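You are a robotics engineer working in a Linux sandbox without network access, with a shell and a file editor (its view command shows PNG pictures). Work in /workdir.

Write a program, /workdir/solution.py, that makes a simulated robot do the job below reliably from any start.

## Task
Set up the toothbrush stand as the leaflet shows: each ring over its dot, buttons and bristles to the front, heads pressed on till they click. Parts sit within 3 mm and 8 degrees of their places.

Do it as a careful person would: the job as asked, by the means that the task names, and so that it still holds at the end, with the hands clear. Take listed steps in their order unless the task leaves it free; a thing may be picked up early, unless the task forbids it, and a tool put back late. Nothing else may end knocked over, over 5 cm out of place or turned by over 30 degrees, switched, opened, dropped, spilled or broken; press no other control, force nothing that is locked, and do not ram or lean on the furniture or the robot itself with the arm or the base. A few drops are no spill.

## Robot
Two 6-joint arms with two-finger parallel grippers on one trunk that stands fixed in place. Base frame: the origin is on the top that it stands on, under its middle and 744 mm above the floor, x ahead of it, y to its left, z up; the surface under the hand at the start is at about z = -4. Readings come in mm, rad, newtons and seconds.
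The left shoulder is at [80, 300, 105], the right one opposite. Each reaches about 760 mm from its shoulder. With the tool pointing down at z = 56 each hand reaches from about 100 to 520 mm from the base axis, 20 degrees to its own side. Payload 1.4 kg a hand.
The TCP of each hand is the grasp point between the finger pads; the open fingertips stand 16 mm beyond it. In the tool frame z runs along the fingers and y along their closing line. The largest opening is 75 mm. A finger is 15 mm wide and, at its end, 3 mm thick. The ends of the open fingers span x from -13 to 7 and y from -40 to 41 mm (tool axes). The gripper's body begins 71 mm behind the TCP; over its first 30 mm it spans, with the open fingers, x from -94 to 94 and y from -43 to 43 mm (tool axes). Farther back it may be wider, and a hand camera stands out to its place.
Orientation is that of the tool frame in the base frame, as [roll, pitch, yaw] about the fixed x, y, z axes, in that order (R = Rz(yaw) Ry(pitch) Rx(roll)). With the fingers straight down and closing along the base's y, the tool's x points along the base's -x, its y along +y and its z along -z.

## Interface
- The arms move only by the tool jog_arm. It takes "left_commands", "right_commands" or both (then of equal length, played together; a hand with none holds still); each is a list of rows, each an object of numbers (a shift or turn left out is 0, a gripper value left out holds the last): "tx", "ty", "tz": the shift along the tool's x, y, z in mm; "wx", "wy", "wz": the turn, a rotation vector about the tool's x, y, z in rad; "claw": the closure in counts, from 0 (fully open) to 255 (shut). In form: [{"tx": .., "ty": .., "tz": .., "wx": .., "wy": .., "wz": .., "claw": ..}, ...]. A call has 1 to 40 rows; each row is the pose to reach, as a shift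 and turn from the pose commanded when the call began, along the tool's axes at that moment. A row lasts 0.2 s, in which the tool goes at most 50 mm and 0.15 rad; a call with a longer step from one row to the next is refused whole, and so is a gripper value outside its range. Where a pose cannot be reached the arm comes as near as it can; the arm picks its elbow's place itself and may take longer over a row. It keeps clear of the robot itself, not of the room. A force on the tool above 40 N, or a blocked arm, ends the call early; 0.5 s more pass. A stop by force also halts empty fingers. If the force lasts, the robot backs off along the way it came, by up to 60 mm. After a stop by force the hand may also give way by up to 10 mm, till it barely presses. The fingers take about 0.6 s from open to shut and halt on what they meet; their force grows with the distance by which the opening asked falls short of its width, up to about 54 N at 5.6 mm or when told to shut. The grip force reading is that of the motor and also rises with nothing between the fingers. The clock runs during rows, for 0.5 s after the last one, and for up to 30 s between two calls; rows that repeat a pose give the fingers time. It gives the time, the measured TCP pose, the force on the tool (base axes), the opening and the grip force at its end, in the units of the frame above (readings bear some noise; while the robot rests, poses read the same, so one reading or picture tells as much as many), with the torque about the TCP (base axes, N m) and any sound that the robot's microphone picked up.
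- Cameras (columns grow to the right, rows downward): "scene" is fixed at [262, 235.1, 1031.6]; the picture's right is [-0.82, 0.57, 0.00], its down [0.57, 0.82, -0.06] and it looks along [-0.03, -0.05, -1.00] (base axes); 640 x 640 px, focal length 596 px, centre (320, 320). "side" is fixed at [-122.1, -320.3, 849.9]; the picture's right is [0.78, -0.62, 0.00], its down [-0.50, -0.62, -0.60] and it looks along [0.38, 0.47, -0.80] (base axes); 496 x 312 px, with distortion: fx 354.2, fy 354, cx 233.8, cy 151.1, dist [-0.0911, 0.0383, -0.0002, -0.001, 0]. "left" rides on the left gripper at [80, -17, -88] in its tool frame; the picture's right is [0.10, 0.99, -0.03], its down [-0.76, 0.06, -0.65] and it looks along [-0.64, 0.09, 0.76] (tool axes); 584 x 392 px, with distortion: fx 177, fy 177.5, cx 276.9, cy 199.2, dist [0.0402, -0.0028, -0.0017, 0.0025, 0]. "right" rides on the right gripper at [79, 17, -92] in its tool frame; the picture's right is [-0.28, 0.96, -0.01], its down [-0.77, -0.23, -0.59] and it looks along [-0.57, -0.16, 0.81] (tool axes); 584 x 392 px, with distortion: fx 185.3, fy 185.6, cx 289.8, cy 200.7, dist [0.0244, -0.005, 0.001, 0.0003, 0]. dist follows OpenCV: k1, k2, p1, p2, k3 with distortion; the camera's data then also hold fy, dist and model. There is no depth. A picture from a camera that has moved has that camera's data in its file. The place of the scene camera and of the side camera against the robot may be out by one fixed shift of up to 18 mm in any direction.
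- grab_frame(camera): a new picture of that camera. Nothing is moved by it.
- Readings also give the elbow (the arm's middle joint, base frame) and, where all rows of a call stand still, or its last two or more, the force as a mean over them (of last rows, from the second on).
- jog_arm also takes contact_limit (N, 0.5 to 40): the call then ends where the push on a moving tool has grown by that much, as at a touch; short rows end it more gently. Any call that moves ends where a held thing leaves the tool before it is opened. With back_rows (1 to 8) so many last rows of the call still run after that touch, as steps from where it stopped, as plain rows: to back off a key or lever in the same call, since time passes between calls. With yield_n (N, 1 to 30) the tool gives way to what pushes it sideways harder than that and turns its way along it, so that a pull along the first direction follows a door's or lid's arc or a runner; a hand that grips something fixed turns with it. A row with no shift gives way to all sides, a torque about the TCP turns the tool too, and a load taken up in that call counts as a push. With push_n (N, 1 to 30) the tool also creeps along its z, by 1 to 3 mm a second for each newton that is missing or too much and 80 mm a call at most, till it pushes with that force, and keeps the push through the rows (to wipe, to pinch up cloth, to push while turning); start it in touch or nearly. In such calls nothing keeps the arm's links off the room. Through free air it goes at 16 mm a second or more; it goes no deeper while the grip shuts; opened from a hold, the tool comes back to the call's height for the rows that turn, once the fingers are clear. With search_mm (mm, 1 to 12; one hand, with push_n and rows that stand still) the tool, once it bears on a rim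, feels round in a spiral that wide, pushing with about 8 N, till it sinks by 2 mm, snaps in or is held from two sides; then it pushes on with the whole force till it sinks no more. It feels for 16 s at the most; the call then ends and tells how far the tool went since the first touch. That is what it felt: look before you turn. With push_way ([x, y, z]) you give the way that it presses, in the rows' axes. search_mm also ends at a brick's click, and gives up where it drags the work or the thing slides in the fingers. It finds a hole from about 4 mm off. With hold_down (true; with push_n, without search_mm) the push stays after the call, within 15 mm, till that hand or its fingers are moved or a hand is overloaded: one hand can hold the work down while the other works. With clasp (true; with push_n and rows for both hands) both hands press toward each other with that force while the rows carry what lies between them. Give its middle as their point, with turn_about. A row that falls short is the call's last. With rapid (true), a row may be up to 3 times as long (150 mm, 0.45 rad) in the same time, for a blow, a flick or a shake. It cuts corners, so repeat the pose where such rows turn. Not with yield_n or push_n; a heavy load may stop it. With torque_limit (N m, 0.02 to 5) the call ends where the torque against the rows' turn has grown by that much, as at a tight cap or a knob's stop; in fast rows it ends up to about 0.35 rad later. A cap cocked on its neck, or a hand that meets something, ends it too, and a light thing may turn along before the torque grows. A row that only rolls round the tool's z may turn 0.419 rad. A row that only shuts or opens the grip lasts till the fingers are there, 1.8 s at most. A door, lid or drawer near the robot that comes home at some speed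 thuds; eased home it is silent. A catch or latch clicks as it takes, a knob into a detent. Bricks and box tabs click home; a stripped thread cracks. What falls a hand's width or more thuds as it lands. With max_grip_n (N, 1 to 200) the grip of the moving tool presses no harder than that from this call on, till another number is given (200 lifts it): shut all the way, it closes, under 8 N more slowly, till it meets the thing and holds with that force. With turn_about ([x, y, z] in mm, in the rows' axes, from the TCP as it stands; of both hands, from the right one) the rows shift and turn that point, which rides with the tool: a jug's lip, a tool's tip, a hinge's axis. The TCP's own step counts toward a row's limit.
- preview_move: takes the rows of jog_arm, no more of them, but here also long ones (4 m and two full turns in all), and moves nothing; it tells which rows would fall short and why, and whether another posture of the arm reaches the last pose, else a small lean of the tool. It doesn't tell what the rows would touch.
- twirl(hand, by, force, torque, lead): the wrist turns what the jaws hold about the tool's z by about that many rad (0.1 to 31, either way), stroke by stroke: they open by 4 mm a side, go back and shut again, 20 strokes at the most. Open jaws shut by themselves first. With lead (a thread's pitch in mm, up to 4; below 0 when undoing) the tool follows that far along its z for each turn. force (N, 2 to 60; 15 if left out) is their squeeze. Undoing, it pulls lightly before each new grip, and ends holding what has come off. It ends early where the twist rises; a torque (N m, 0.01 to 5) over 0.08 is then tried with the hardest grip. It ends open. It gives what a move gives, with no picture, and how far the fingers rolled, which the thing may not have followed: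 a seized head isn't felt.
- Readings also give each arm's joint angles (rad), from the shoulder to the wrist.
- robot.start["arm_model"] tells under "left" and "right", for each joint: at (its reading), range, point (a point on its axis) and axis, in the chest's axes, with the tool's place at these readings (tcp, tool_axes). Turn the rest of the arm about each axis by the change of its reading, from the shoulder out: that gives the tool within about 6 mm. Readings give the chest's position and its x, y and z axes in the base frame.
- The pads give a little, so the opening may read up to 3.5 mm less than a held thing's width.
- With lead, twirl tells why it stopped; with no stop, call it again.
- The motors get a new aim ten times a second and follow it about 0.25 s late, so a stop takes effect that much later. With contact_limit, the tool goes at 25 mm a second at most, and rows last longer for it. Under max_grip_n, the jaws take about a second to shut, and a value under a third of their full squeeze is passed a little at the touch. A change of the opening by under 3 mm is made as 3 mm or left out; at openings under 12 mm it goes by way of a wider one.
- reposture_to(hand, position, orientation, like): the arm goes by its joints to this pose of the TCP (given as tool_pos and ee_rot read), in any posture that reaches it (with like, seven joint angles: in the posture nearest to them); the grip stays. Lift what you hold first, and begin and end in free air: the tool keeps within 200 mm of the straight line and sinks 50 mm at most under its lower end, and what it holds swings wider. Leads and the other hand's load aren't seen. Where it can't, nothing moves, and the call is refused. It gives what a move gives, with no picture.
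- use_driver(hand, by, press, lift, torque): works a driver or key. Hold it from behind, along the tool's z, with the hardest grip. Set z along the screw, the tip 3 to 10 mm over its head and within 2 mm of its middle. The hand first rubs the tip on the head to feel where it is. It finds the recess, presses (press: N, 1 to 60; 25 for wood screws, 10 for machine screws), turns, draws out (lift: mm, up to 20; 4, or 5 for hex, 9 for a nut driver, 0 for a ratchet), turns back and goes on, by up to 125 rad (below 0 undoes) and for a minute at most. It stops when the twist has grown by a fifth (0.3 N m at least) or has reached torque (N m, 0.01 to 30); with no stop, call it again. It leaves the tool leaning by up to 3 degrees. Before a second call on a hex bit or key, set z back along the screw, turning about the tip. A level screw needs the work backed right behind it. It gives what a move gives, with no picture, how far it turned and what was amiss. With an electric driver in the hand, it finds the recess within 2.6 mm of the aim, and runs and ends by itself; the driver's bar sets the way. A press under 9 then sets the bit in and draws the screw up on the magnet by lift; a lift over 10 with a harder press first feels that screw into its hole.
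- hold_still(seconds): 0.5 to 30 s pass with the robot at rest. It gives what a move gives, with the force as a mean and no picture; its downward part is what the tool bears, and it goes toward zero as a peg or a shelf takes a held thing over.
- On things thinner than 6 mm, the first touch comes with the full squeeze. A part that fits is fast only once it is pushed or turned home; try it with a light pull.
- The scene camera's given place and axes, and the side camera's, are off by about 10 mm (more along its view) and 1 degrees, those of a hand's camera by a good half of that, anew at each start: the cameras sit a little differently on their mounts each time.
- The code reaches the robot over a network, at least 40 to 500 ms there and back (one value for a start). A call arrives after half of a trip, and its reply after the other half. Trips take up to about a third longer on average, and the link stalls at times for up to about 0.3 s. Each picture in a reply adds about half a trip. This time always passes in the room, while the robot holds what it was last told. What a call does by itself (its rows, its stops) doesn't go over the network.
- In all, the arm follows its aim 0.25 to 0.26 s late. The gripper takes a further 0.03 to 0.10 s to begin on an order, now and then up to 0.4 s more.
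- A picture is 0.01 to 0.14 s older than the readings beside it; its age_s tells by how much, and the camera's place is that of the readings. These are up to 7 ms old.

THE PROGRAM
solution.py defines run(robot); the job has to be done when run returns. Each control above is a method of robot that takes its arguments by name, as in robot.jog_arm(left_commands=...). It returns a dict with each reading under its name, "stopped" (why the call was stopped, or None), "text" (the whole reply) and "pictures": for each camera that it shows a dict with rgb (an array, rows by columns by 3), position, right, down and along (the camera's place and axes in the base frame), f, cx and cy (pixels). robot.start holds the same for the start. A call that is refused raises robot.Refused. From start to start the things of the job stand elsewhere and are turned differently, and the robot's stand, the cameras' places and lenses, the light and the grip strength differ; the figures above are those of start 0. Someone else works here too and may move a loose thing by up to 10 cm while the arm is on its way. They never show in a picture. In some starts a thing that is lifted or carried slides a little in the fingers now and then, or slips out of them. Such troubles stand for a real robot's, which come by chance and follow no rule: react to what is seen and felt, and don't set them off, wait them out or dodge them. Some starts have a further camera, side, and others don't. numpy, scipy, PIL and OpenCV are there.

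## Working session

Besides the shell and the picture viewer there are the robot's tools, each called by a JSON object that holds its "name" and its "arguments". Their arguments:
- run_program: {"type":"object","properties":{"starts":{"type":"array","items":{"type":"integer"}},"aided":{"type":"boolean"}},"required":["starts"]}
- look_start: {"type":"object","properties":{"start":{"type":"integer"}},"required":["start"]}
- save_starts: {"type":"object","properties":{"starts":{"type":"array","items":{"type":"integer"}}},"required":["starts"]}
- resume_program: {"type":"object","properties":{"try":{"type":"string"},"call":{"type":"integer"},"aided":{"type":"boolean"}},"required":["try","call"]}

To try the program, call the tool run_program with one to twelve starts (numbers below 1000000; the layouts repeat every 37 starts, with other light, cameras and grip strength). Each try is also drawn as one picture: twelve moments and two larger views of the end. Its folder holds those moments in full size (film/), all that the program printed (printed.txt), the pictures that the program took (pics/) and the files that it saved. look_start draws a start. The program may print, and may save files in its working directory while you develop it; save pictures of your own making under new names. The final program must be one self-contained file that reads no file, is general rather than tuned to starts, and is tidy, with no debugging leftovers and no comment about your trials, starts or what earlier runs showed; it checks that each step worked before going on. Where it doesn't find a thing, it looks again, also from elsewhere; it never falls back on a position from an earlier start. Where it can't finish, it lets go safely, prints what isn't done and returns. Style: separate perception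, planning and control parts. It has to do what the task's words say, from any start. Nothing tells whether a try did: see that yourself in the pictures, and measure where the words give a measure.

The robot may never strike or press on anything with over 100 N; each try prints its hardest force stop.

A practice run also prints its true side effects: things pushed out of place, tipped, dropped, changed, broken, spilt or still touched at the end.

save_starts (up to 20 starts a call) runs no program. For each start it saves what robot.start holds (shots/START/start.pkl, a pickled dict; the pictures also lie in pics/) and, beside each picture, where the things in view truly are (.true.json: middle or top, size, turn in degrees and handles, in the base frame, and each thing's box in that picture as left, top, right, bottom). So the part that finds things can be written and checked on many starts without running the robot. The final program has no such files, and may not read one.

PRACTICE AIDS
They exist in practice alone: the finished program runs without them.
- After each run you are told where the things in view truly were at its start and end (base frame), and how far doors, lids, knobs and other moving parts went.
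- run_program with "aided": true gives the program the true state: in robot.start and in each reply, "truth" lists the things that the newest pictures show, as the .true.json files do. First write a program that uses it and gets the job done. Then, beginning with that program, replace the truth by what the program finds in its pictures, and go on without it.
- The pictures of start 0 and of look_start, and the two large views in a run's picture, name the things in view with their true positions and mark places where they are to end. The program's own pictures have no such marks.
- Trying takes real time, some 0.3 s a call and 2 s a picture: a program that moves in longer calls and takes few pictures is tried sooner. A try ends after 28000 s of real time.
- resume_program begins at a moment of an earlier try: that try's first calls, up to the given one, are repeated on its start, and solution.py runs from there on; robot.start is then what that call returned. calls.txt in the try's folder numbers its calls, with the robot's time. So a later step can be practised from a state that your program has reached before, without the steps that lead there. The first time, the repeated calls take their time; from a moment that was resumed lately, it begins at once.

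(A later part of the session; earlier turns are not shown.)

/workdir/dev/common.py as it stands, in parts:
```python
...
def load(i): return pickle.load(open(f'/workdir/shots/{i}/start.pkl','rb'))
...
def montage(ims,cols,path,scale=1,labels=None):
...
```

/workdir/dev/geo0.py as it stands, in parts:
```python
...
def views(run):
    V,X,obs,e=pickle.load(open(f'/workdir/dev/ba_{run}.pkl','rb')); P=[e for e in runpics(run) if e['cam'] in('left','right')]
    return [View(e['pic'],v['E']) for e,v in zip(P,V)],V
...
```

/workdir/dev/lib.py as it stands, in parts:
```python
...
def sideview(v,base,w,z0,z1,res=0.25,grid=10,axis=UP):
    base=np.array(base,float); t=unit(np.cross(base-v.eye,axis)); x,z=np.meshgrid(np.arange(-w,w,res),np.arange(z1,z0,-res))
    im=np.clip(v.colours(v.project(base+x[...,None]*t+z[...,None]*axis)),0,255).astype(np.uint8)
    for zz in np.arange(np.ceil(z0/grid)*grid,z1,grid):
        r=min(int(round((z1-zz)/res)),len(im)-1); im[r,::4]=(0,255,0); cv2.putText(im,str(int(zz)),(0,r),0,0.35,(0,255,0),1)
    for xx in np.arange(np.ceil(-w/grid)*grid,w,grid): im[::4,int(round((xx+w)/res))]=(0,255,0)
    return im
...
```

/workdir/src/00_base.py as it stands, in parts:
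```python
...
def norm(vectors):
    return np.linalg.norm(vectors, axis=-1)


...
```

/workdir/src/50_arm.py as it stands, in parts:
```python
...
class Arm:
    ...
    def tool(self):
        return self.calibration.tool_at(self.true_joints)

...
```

{"name": "run_program", "arguments": {"starts": [0], "aided": true}}

```text
start 0: the program ran to its end; ended at 307 s after 222 calls; force stops 0; side effects: none; picture: runs/008_start0/film.png
truly, at the start (base frame, mm): toothbrush handle middle [272.0, 417.0, 82.0], turned -67.0 degrees; pink ring middle [331.0, 289.0, 10.0], turned 130.0 degrees; brush cover middle [227.0, -256.0, 19.0], turned -1.0 degrees; toothbrush handle middle [347.0, 407.0, 82.0], turned 136.0 degrees; teal ring middle [409.0, 319.0, 10.0], turned 122.0 degrees; brush cover middle [120.0, 17.0, 10.0], turned 54.0 degrees; toothbrush handle middle [421.0, 398.0, 82.0], turned -140.0 degrees; yellow ring middle [255.0, 346.0, 10.0], turned 53.0 degrees; brush cover middle [430.0, -11.0, 19.0], turned -177.0 degrees; mint rinsing cup middle [422.0, 142.0, 44.0], turned -120.0 degrees; mint rinsing cup middle [438.0, -122.0, 44.0], turned -122.0 degrees; brush head middle [211.0, -206.0, 42.0], turned -93.0 degrees; brush head middle [265.0, -234.0, 42.0], turned -170.0 degrees; brush head middle [355.0, -205.0, 42.0], turned -164.0 degrees; blue pyjama shorts middle [254.0, -452.0, 29.0], its own corners (two of the hem, then the upper outer ends) [[238.0, -498.0, -3.0], [356.0, -507.0, -3.0], [383.0, -401.0, 1.0], [238.0, -356.0, -1.0]], the middle of its top edge [333.0, -440.0, -3.0], 19% lying open; toothbrush work board middle [446.0, 77.0, 8.0], turned -97.0 degrees
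truly, at the end (base frame, mm): toothbrush handle middle [289.0, 97.0, 100.0], turned -97.0 degrees; pink ring middle [289.0, 98.0, 152.0], turned 109.0 degrees; brush cover middle [227.0, -256.0, 19.0], turned -1.0 degrees; toothbrush handle middle [347.0, 407.0, 82.0], turned 136.0 degrees; teal ring middle [409.0, 320.0, 10.0], turned 122.0 degrees; brush cover middle [120.0, 17.0, 10.0], turned 54.0 degrees; toothbrush handle middle [421.0, 398.0, 82.0], turned -140.0 degrees; yellow ring middle [256.0, 346.0, 10.0], turned 53.0 degrees; brush cover middle [365.0, 72.0, 16.0], turned 35.0 degrees; mint rinsing cup middle [422.0, 142.0, 44.0], turned -120.0 degrees; mint rinsing cup middle [261.0, -27.0, 62.0], turned -83.0 degrees; brush head middle [173.0, -165.0, 12.0], turned -84.0 degrees; brush head middle [288.0, 95.0, 197.0], turned -93.0 degrees; brush head middle [355.0, -205.0, 42.0], turned -164.0 degrees; toothbrush stand middle [277.0, 99.0, 25.0], turned -97.0 degrees; toothbrush work board middle [446.0, 77.0, 8.0], turned -97.0 degrees
   84 [  7.8   16.55 -24.12] [-3.46 -5.56 14.38] head [297.0, 116.0, 198.0] yaw -96.0 tilt 1 z [161.0, 235.0] {}
open head [286.0, 96.0, 197.0] yaw -95.0 tilt 6 z [159.0, 235.0] {}
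done head [286.0, 94.0, 197.0] yaw -95.0 tilt 7 z [159.0, 235.0]
cover [430.0, -11.0, 19.0] yaw -177.0 tilt 0 z [5.0, 33.0]
grip 22.8 9.0 [-1.05 -0.52  0.2 ] cover [430.0, -11.0, 19.0] yaw -177.0 tilt 1 z [5.0, 33.0]
lifted [430.33 -13.98 126.85] 22.8 [-0.25 -0.05 -1.19] cover [428.0, -12.0, 116.0] yaw -177.0 tilt 0 z [102.0, 130.0] {}
over [-0.44 -0.52  1.6 ] cover [288.0, 97.0, 248.0] yaw -171.0 tilt 1 z [234.0, 263.0]
   3 [0.28 2.31 2.27] [1.51 3.41 3.66] cover [288.0, 101.0, 248.0] yaw -170.0 tilt 1 z [234.0, 263.0] {}
   6 [1.04 3.2  2.11] [1.43 3.45 4.71] cover [288.0, 102.0, 249.0] yaw -170.0 tilt 1 z [234.0, 263.0] {}
   9 [1.8  4.03 1.97] [1.43 3.37 4.97] cover [289.0, 103.0, 249.0] yaw -171.0 tilt 2 z [234.0, 263.0] {}
   12 [2.24 5.17 2.36] [1.24 3.18 5.14] cover [290.0, 104.0, 249.0] yaw -171.0 tilt 3 z [234.0, 264.0] {}
   15 [1.55 3.21 2.02] [1.15 2.82 5.12] cover [289.0, 103.0, 249.0] yaw -171.0 tilt 3 z [234.0, 264.0] {}
   18 [3.9  8.37 0.48] [0.43 1.95 7.16] cover [292.0, 107.0, 248.0] yaw -169.0 tilt 3 z [233.0, 263.0] {}
open cover [364.0, 72.0, 16.0] yaw 33.0 tilt 89 z [1.0, 32.0] {'heard': 'thud'}
done cover [365.0, 72.0, 16.0] yaw 35.0 tilt 90 z [2.0, 31.0]
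cup [438.0, -122.0, 44.0] yaw -122.0 tilt 0 z [5.0, 83.0]
grip 51.7 9.6 [0.29 0.21 1.06] cup [438.0, -122.0, 44.0] yaw -122.0 tilt 1 z [5.0, 84.0]
lifted [ 436.6  -122.76  121.84] 51.7 [-1.02 -0.22 -1.21] cup [434.0, -123.0, 99.0] yaw -122.0 tilt 2 z [59.0, 139.0] {}
over [ 0.31 -0.36 -0.74] cup [260.0, -26.0, 72.0] yaw -82.0 tilt 2 z [32.0, 112.0]
   3 [ 0.11 -0.68 -2.65] [0.09 0.43 1.02] cup [260.0, -27.0, 69.0] yaw -82.0 tilt 2 z [29.0, 109.0] {}
   6 [ 0.69 -0.9  -4.9 ] [-0.54 -0.43  0.86] cup [261.0, -27.0, 67.0] yaw -82.0 tilt 2 z [27.0, 107.0] {}
   9 [ 0.17 -0.43 -9.23] [-0.17 -0.14  1.04] cup [261.0, -26.0, 63.0] yaw -82.0 tilt 2 z [23.0, 103.0] {}
   12 [-0.01 -0.22 -9.51] [-0.84 -1.18  3.32] cup [261.0, -26.0, 63.0] yaw -82.0 tilt 2 z [23.0, 103.0] {}
   15 [ 1.58  0.59 -9.75] [-0.86 -1.03  4.92] cup [261.0, -26.0, 63.0] yaw -82.0 tilt 2 z [23.0, 103.0] {}
   18 [  2.11   4.25 -10.54] [-0.94 -0.86  7.27] cup [261.0, -24.0, 63.0] yaw -83.0 tilt 4 z [22.0, 105.0] {}
open cup [261.0, -27.0, 62.0] yaw -83.0 tilt 0 z [23.0, 101.0] {}
done cup [261.0, -27.0, 62.0] yaw -83.0 tilt 0 z [23.0, 101.0]
```

```bash
cd /workdir; head -84 $(ls -d runs/* | tail -1)/printed.txt | sed 's/\.0\b//g; s/  */ /g; s/ z \[.*\] {}//; s/\(\.[0-9]\)[0-9]/\1/g'
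```

```text
handle [272, 417, 82] yaw -67 tilt 0 z [5, 159]
grip 22.4 54.4 [-0.1 0.5 0.4] handle [272, 418, 82] yaw -67 tilt 1 z [5, 159]
lifted [269.9 415.9 170.0] 22.4 [-0.7 -0.6 -2.0] handle [268, 416, 148] yaw -67 tilt 2
over [ 0.0 0.8 -0.0] handle [291, 98, 131] yaw -97 tilt 0 z [54, 208]
 3 [ 0.5 0.5 -2.4] [ 0.6 -1.0 0.9] handle [291, 97, 128] yaw -97 tilt 0
 6 [-0.3 0.5 -5.1] [ 1.1 -1.3 1.5] handle [291, 97, 126] yaw -97 tilt 0
 9 [ 0.0 -0.0 -8.1] [ 0.1 -0.5 1.2] handle [291, 96, 123] yaw -97 tilt 0
 12 [ 0.2 0.7 -12.0] [ 0.6 -0.6 1.5] handle [291, 97, 119] yaw -97 tilt 0
 15 [ -0.7 1.1 -14.4 ] [-0.0 -0.4 1.6] handle [290, 97, 116] yaw -97 tilt 0
 18 [ -0.8 0.5 -17.6] [ 0.4 -0.6 1.4] handle [290, 97, 113] yaw -97 tilt 0
 21 [ -0.9 0.7 -20.9] [-0.3 -1.4 0.8] handle [290, 97, 110] yaw -97 tilt 0
 24 [ -0.9 0.6 -23.9] [ 0. -0.9 1.3] handle [290, 97, 107] yaw -97 tilt 0
 27 [ -0.9 0.9 -27.3] [ 0.0 -1.1 1.2] handle [290, 97, 103] yaw -97 tilt 0
 30 [ -0.6 1.1 -30.1] [-0.1 -0.5 1.2] handle [290, 97, 100] yaw -97 tilt 0
 33 [ -1.4 0.6 -30.6] [-0.8 -0.4 3.0] handle [290, 97, 100] yaw -97 tilt 0
 36 [ -1.1 0.4 -30.9] [-1.7 -0.7 7.9] handle [290, 98, 100] yaw -97 tilt 0
open handle [290, 97, 100] yaw -97 tilt 0
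done handle [290, 97, 100] yaw -97 tilt 0 z [23, 177]
pink ring [331, 289, 10] yaw 130 tilt 0 z [5, 14]
grip 20.7 13.8 [-1.5 0.2 0. ] pink ring [331, 289, 10] yaw 130 tilt 0 z [5, 14]
lifted [326.7 289.0 91.9] 20.7 [-0.0 0.1 -0.9] pink ring [331, 289, 80] yaw 130 tilt 1
over [ 0.9 0.2 -0.4] pink ring [290, 96, 183] yaw 113 tilt 1 z [178, 187]
 3 [ 1.2 -0.6 -3.2] [ 1.3 -1.2 1.7] pink ring [290, 96, 180] yaw 113 tilt 1
 6 [ 0.6 0.0 -5.8] [ 1.7 -1.5 2.2] pink ring [290, 96, 177] yaw 113 tilt 1
 9 [ 0.1 -0.4 -8.5] [ 1.6 -1.5 2.1] pink ring [290, 96, 174] yaw 113 tilt 1
 12 [ 1.6 0.4 -11.9] [ 1.3 -1.7 2.1 ] pink ring [291, 96, 171] yaw 113 tilt 1
 15 [ 0.5 0.0 -15.4] [ 1.3 -1.6 2.0] pink ring [290, 96, 168] yaw 113 tilt 1
 18 [ 0.3 -0.3 -17.9] [ 1.5 -1.5 2.4] pink ring [290, 96, 165] yaw 113 tilt 0
 21 [ 0.6 -0.1 -20.3] [ 1.4 -1. 2.2] pink ring [290, 96, 163] yaw 113 tilt 1
 24 [ 0.6 -0.0 -21.9] [ 1. -1.4 2.0] pink ring [290, 96, 161] yaw 113 tilt 0
 27 [ 0.1 -0.7 -26.0] [ 1.5 -1.1 1.9 ] pink ring [290, 96, 157] yaw 113 tilt 0
 30 [ 0.5 -0.1 -30.0] [ 1.2 -1.5 1.8] pink ring [290, 96, 153] yaw 113 tilt 0
 33 [ 1.0 -1.0 -30.6 ] [ 1.0 -0.6 3.6] pink ring [291, 95, 153] yaw 113 tilt 1
 36 [ 2.1 -0.7 -30.5] [ 1.0 -0.9 5.9] pink ring [292, 95, 153] yaw 113 tilt 1
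 39 [ 4.9 -3.3 -31.4 ] [0.2 0.0 7.8] pink ring [295, 93, 153] yaw 113 tilt 3
open pink ring [289, 97, 153] yaw 113 tilt 0
done pink ring [288, 98, 152] yaw 113 tilt 0 z [148, 157]
head [265, -234, 42] yaw -170 tilt 0 z [5, 79]
grip 12.9 54.1 [0.2 0.0 0.4] head [265, -236, 42] yaw -169 tilt 2 z [5, 80]
lifted [ 265.0 -235.5 123.3] 12.9 [ 0.0 -0.6 -1.0] head [263, -235, 129] yaw -169 tilt 2
over [-0.5 0.2 -1.1] head [286, 99, 217] yaw -96 tilt 2 z [179, 254]
 3 [-0.5 0.0 -5.9] [0.3 1.2 1.1] head [286, 98, 212] yaw -96 tilt 2
 6 [-0.0 0.1 -7.2 ] [0.6 0.9 1.3] head [286, 99, 210] yaw -96 tilt 2
 9 [ -0.7 -0.7 -11.1] [0.6 0.7 1.2] head [287, 97, 206] yaw -96 tilt 2
 12 [ -0.1 -0.3 -13.3] [0.6 1.2 1.2] head [287, 98, 204] yaw -96 tilt 2
 15 [ 0.2 0.8 -14.2] [0.5 1.3 1.6] head [287, 99, 204] yaw -96 tilt 1
 18 [ 0.5 1.6 -14.4 ] [0.4 0.5 1.9] head [287, 100, 203] yaw -96 tilt 1
 21 [ 0.8 3.0 -15.5 ] [-0.2 0.0 3.6 ] head [288, 101, 203] yaw -96 tilt 1
 24 [ 2.3 4.3 -15.6] [-0.3 -0.2 2.9] head [289, 103, 203] yaw -96 tilt 1
 27 [ 2.4 6.1 -16.7] [-0.2 -0.2 4.9] head [290, 105, 202] yaw -96 tilt 1
 30 [ 3.2 5.3 -16.6] [0.3 0.6 4.3] head [289, 104, 202] yaw -96 tilt 2
 33 [ 3.5 7.3 -17.9] [ 0.1 -0.3 5.7] head [291, 106, 201] yaw -96 tilt 2
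 36 [ 3.5 8.1 -18.5 ] [-0.6 -0.4 5.6] head [291, 106, 201] yaw -96 tilt 3
 39 [ 5.6 10.8 -18.8] [-0.5 -0.2 7.0] head [293, 109, 200] yaw -96 tilt 4
 42 [ 5.8 11.3 -19.0] [-0.7 -0.5 7.6] head [293, 110, 200] yaw -96 tilt 4
 45 [ 5.9 11.7 -19.2] [-0.9 -0.6 7.7] head [293, 110, 200] yaw -96 tilt 4
 48 [ 6.0 11.9 -19.6 ] [-1.1 -1.2 8.4] head [293, 110, 200] yaw -96 tilt 5
 51 [ 6.1 12.2 -20.0] [-1.3 -1.1 9.0] head [293, 110, 200] yaw -96 tilt 5
 54 [ 6.2 12.4 -20.3] [-1.3 -1.9 9.6 ] head [294, 110, 199] yaw -96 tilt 5
 57 [ 6.1 12.6 -20.6] [-1.7 -2.2 10.0] head [294, 111, 199] yaw -96 tilt 6
 60 [ 6.0 12.9 -21.0] [-1.7 -2.7 10.9] head [294, 111, 199] yaw -96 tilt 6
 63 [ 6.7 13.2 -21.5 ] [-2.2 -3.2 11.4 ] head [294, 111, 199] yaw -96 tilt 6
 66 [ 6.5 13.7 -21.7] [-2.3 -3.7 11.7] head [294, 112, 199] yaw -96 tilt 7
 69 [ 6.7 13.8 -21.9] [-2.3 -4.5 12.5] head [294, 112, 198] yaw -96 tilt 7
 72 [ 6.9 14.1 -22.1] [-2.5 -4.6 12.8] head [295, 112, 198] yaw -96 tilt 7
 75 [ 6.7 14.2 -22.5 ] [-3. -5.5 13.3 ] head [295, 112, 198] yaw -96 tilt 8
 78 [ 7. 14.0 -22.9 ] [-3.4 -5.4 14.7] head [295, 112, 198] yaw -96 tilt 8
 81 [ 7. 14.2 -23.0] [-3.7 -6.2 14.9] head [295, 112, 198] yaw -96 tilt 8
 84 [ 7.8 16.5 -24.1] [-3.4 -5.5 14.3] head [297, 116, 198] yaw -96 tilt 1
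open head [286, 96, 197] yaw -95 tilt 6
done head [286, 94, 197] yaw -95 tilt 7 z [159, 235]
cover [430, -11, 19] yaw -177 tilt 0 z [5, 33]
grip 22.8 9 [-1.0 -0.5 0.2 ] cover [430, -11, 19] yaw -177 tilt 1 z [5, 33]
lifted [430.3 -13.9 126.8] 22.8 [-0.2 -0.0 -1.1] cover [428, -12, 116] yaw -177 tilt 0
over [-0.4 -0.5 1.6 ] cover [288, 97, 248] yaw -171 tilt 1 z [234, 263]
 3 [0.2 2.3 2.2] [1.5 3.4 3.6] cover [288, 101, 248] yaw -170 tilt 1
 6 [1.0 3.2 2.1] [1.4 3.4 4.7] cover [288, 102, 249] yaw -170 tilt 1
 9 [1.8 4.0 1.9] [1.4 3.3 4.9] cover [289, 103, 249] yaw -171 tilt 2
 12 [2.2 5.1 2.3] [1.2 3.1 5.1] cover [290, 104, 249] yaw -171 tilt 3
 15 [1.5 3.2 2.0] [1.1 2.8 5.1] cover [289, 103, 249] yaw -171 tilt 3
 18 [3.9 8.3 0.4] [0.4 1.9 7.1] cover [292, 107, 248] yaw -169 tilt 3
open cover [364, 72, 16] yaw 33 tilt 89 z [1, 32] {'heard': 'thud'}
done cover [365, 72, 16] yaw 35 tilt 90 z [2, 31]
cup [438, -122, 44] yaw -122 tilt 0 z [5, 83]
```

```bash
cd /workdir/dev; cat > t5.py <<'E'
from lib import *
V=pickle.load(open('../runs/008_start0/views.pkl','rb')); D={(v.tag,v.name):v for v in V}
ks=[('handle over','left'),('handle over','right'),('pink ring over','left'),('pink ring over','right'),('head over','right'),('head over','left'),('head in','left'),('head done','left'),('cover over','right'),('cover over','left'),('head pre','right'),('cup over','right')]
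montage([D[k].rgb[::-1,::-1][100:,150:440] for k in ks],6,'a.png',labels=[' '.join(k) for k in ks])
ims=[]
def T(v,n,p): return min([t for t in v.truth if t['name'].endswith(n)],key=lambda t:norm(np.array(t['centre'])-p))
for k,n,h in[(('head pre','right'),'head',74),(('head lifted','right'),'head',74),(('head over','right'),'head',74),(('cover pre','right'),'cover',28),(('cover lifted','right'),'cover',28),(('cover over','right'),'cover',28),(('pink ring over','left'),'pink ring',9),(('pink ring done','left'),'pink ring',9)]:
    v=D[k]; t=T(v,n,v.tool[:3,3]); ims.append(sideview(v,np.array(t['centre'])-[0,0,h/2],18,h/2-45,h/2+45,0.18))
montage(ims,9,'b.png')
for k in ['head over','head in','head done','cover over','end']: v=D[(k,'left')]; print(k,T(v,'handle',[290,97,100]))
E
python t5.py
```

```text
head over {'name': 'toothbrush handle', 'centre': [289.0, 97.0, 100.0], 'size': [27.0, 27.0, 154.0], 'yaw': -96.0, 'tilt': 0, 'foot_top_z': [23.0, 177.0]}
head in {'name': 'toothbrush handle', 'centre': [289.0, 97.0, 100.0], 'size': [27.0, 27.0, 154.0], 'yaw': -96.0, 'tilt': 0, 'foot_top_z': [23.0, 177.0]}
head done {'name': 'toothbrush handle', 'centre': [289.0, 97.0, 100.0], 'size': [27.0, 27.0, 154.0], 'yaw': -96.0, 'tilt': 0, 'foot_top_z': [23.0, 177.0]}
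cover over {'name': 'toothbrush handle', 'centre': [289.0, 97.0, 100.0], 'size': [27.0, 27.0, 154.0], 'yaw': -96.0, 'tilt': 0, 'foot_top_z': [23.0, 177.0]}
end {'name': 'toothbrush handle', 'centre': [289.0, 97.0, 100.0], 'size': [27.0, 27.0, 154.0], 'yaw': -96.0, 'tilt': 0, 'foot_top_z': [23.0, 177.0]}
```

View /workdir/pics/a.png

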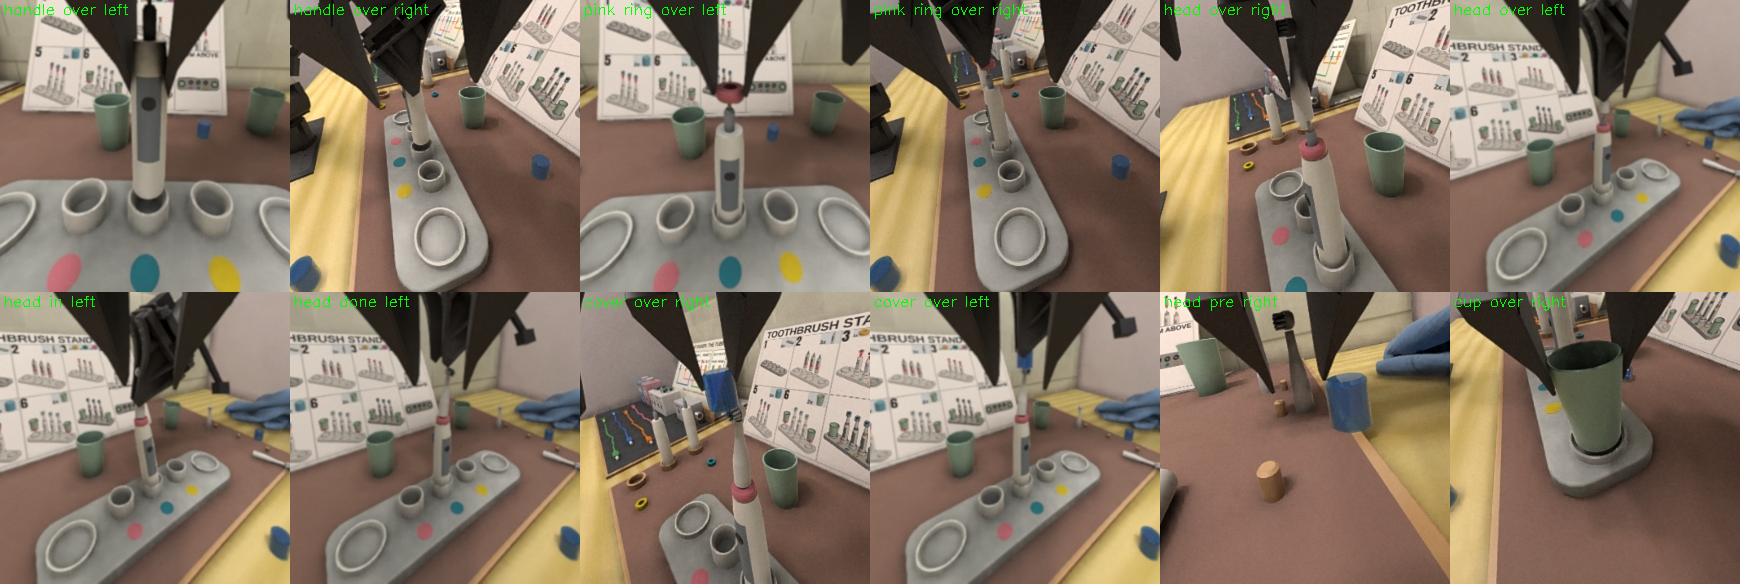

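View /workdir/pics/b.png

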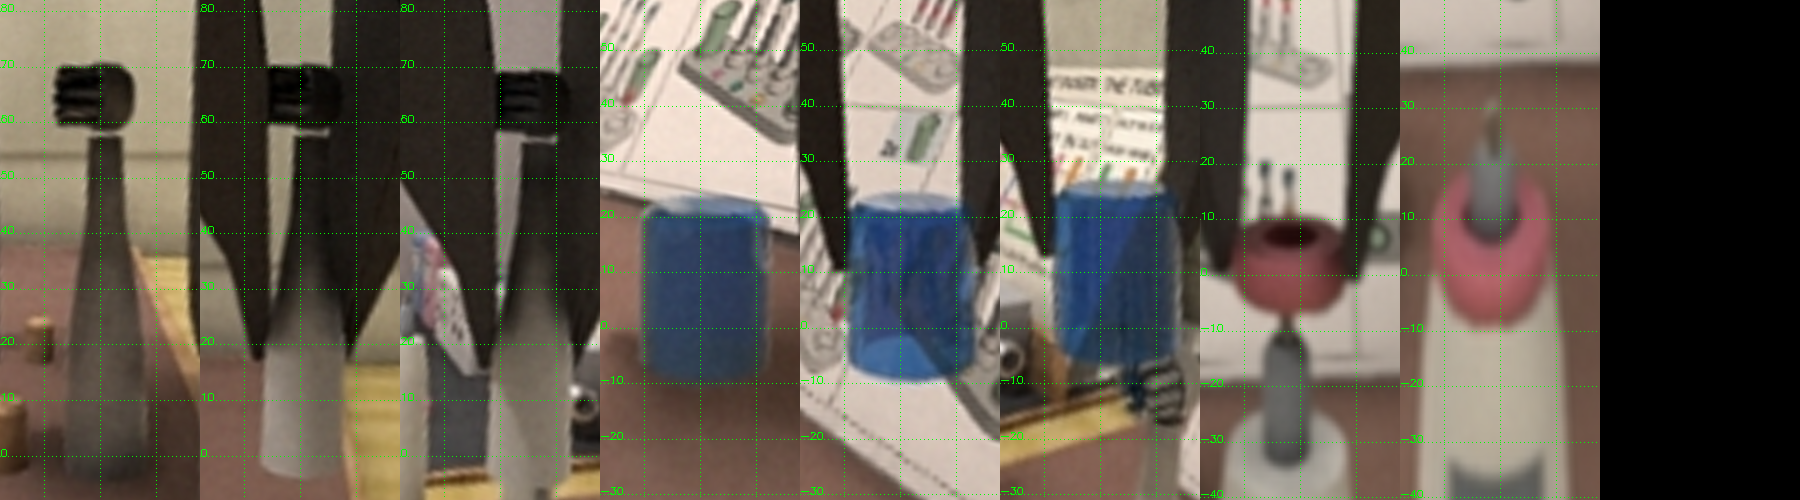

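```bash
cd /workdir && ls -la . src dev runs && wc -l src/* dev/*.py
```

```text
.:
total 40
drwxr-xr-x  8 agent agent 4096 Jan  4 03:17 .
drwxr-xr-x 22 root  root  4096 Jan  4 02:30 ..
drwxr-xr-x  3 agent agent 4096 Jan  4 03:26 dev
drwxr-xr-x  2 agent agent 4096 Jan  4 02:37 pics
drwxr-xr-x  9 agent agent 4096 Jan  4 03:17 runs
drwxr-xr-x 41 agent agent 4096 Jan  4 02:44 shots
-rw-r--r--  1 agent agent 2952 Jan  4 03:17 solution.py
drwxr-xr-x  2 agent agent 4096 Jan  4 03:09 src
drwxr-xr-x  3 agent agent 4096 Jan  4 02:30 start0

dev:
total 2844
drwxr-xr-x 3 agent agent    4096 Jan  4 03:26 .
drwxr-xr-x 8 agent agent    4096 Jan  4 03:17 ..
drwxr-xr-x 2 agent agent    4096 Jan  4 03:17 __pycache__
-rw-r--r-- 1 agent agent    4472 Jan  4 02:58 ba.py
-rw-r--r-- 1 agent agent 1312950 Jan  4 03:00 ba_005_start0.pkl
-rw-r--r-- 1 agent agent 1407467 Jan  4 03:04 ba_005_start2.pkl
-rw-r--r-- 1 agent agent   56191 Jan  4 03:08 cal_005_start0.pkl
-rw-r--r-- 1 agent agent   57391 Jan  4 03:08 cal_005_start2.pkl
-rw-r--r-- 1 agent agent    1240 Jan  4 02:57 common.py
-rw-r--r-- 1 agent agent    2463 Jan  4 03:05 fiterr.py
-rw-r--r-- 1 agent agent    1286 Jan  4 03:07 geo0.py
-rw-r--r-- 1 agent agent    4522 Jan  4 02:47 kin.py
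-rw-r--r-- 1 agent agent    4464 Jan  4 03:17 lib.py
-rw-r--r-- 1 agent agent     412 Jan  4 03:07 t1.py
-rw-r--r-- 1 agent agent    1544 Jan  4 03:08 t2.py
-rw-r--r-- 1 agent agent     954 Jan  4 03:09 t3.py
-rw-r--r-- 1 agent agent     729 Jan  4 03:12 t4.py
-rw-r--r-- 1 agent agent    1170 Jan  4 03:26 t5.py

runs:
total 36
drwxr-xr-x 9 agent agent 4096 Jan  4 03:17 .
drwxr-xr-x 8 agent agent 4096 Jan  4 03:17 ..
drwxr-xr-x 4 agent agent 4096 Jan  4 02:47 003_start0
drwxr-xr-x 4 agent agent 4096 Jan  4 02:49 004_start0
drwxr-xr-x 4 agent agent 4096 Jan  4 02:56 005_start0
drwxr-xr-x 4 agent agent 4096 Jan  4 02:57 005_start2
drwxr-xr-x 4 agent agent 4096 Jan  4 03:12 006_start0
drwxr-xr-x 4 agent agent 4096 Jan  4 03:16 007_start0
drwxr-xr-x 4 agent agent 4096 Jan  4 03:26 008_start0

src:
total 44
drwxr-xr-x 2 agent agent  4096 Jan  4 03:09 .
drwxr-xr-x 8 agent agent  4096 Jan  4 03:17 ..
-rw-r--r-- 1 agent agent  7278 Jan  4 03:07 00_base.py
-rw-r--r-- 1 agent agent 12290 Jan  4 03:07 20_camera.py
-rw-r--r-- 1 agent agent  1512 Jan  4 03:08 22_edges.py
-rw-r--r-- 1 agent agent  6854 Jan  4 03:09 50_arm.py
  195 src/00_base.py
  242 src/20_camera.py
   26 src/22_edges.py
  146 src/50_arm.py
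   67 dev/ba.py
   21 dev/common.py
   40 dev/fiterr.py
   20 dev/geo0.py
   79 dev/kin.py
   70 dev/lib.py
    7 dev/t1.py
   20 dev/t2.py
   17 dev/t3.py
   11 dev/t4.py
   10 dev/t5.py
  971 total
```

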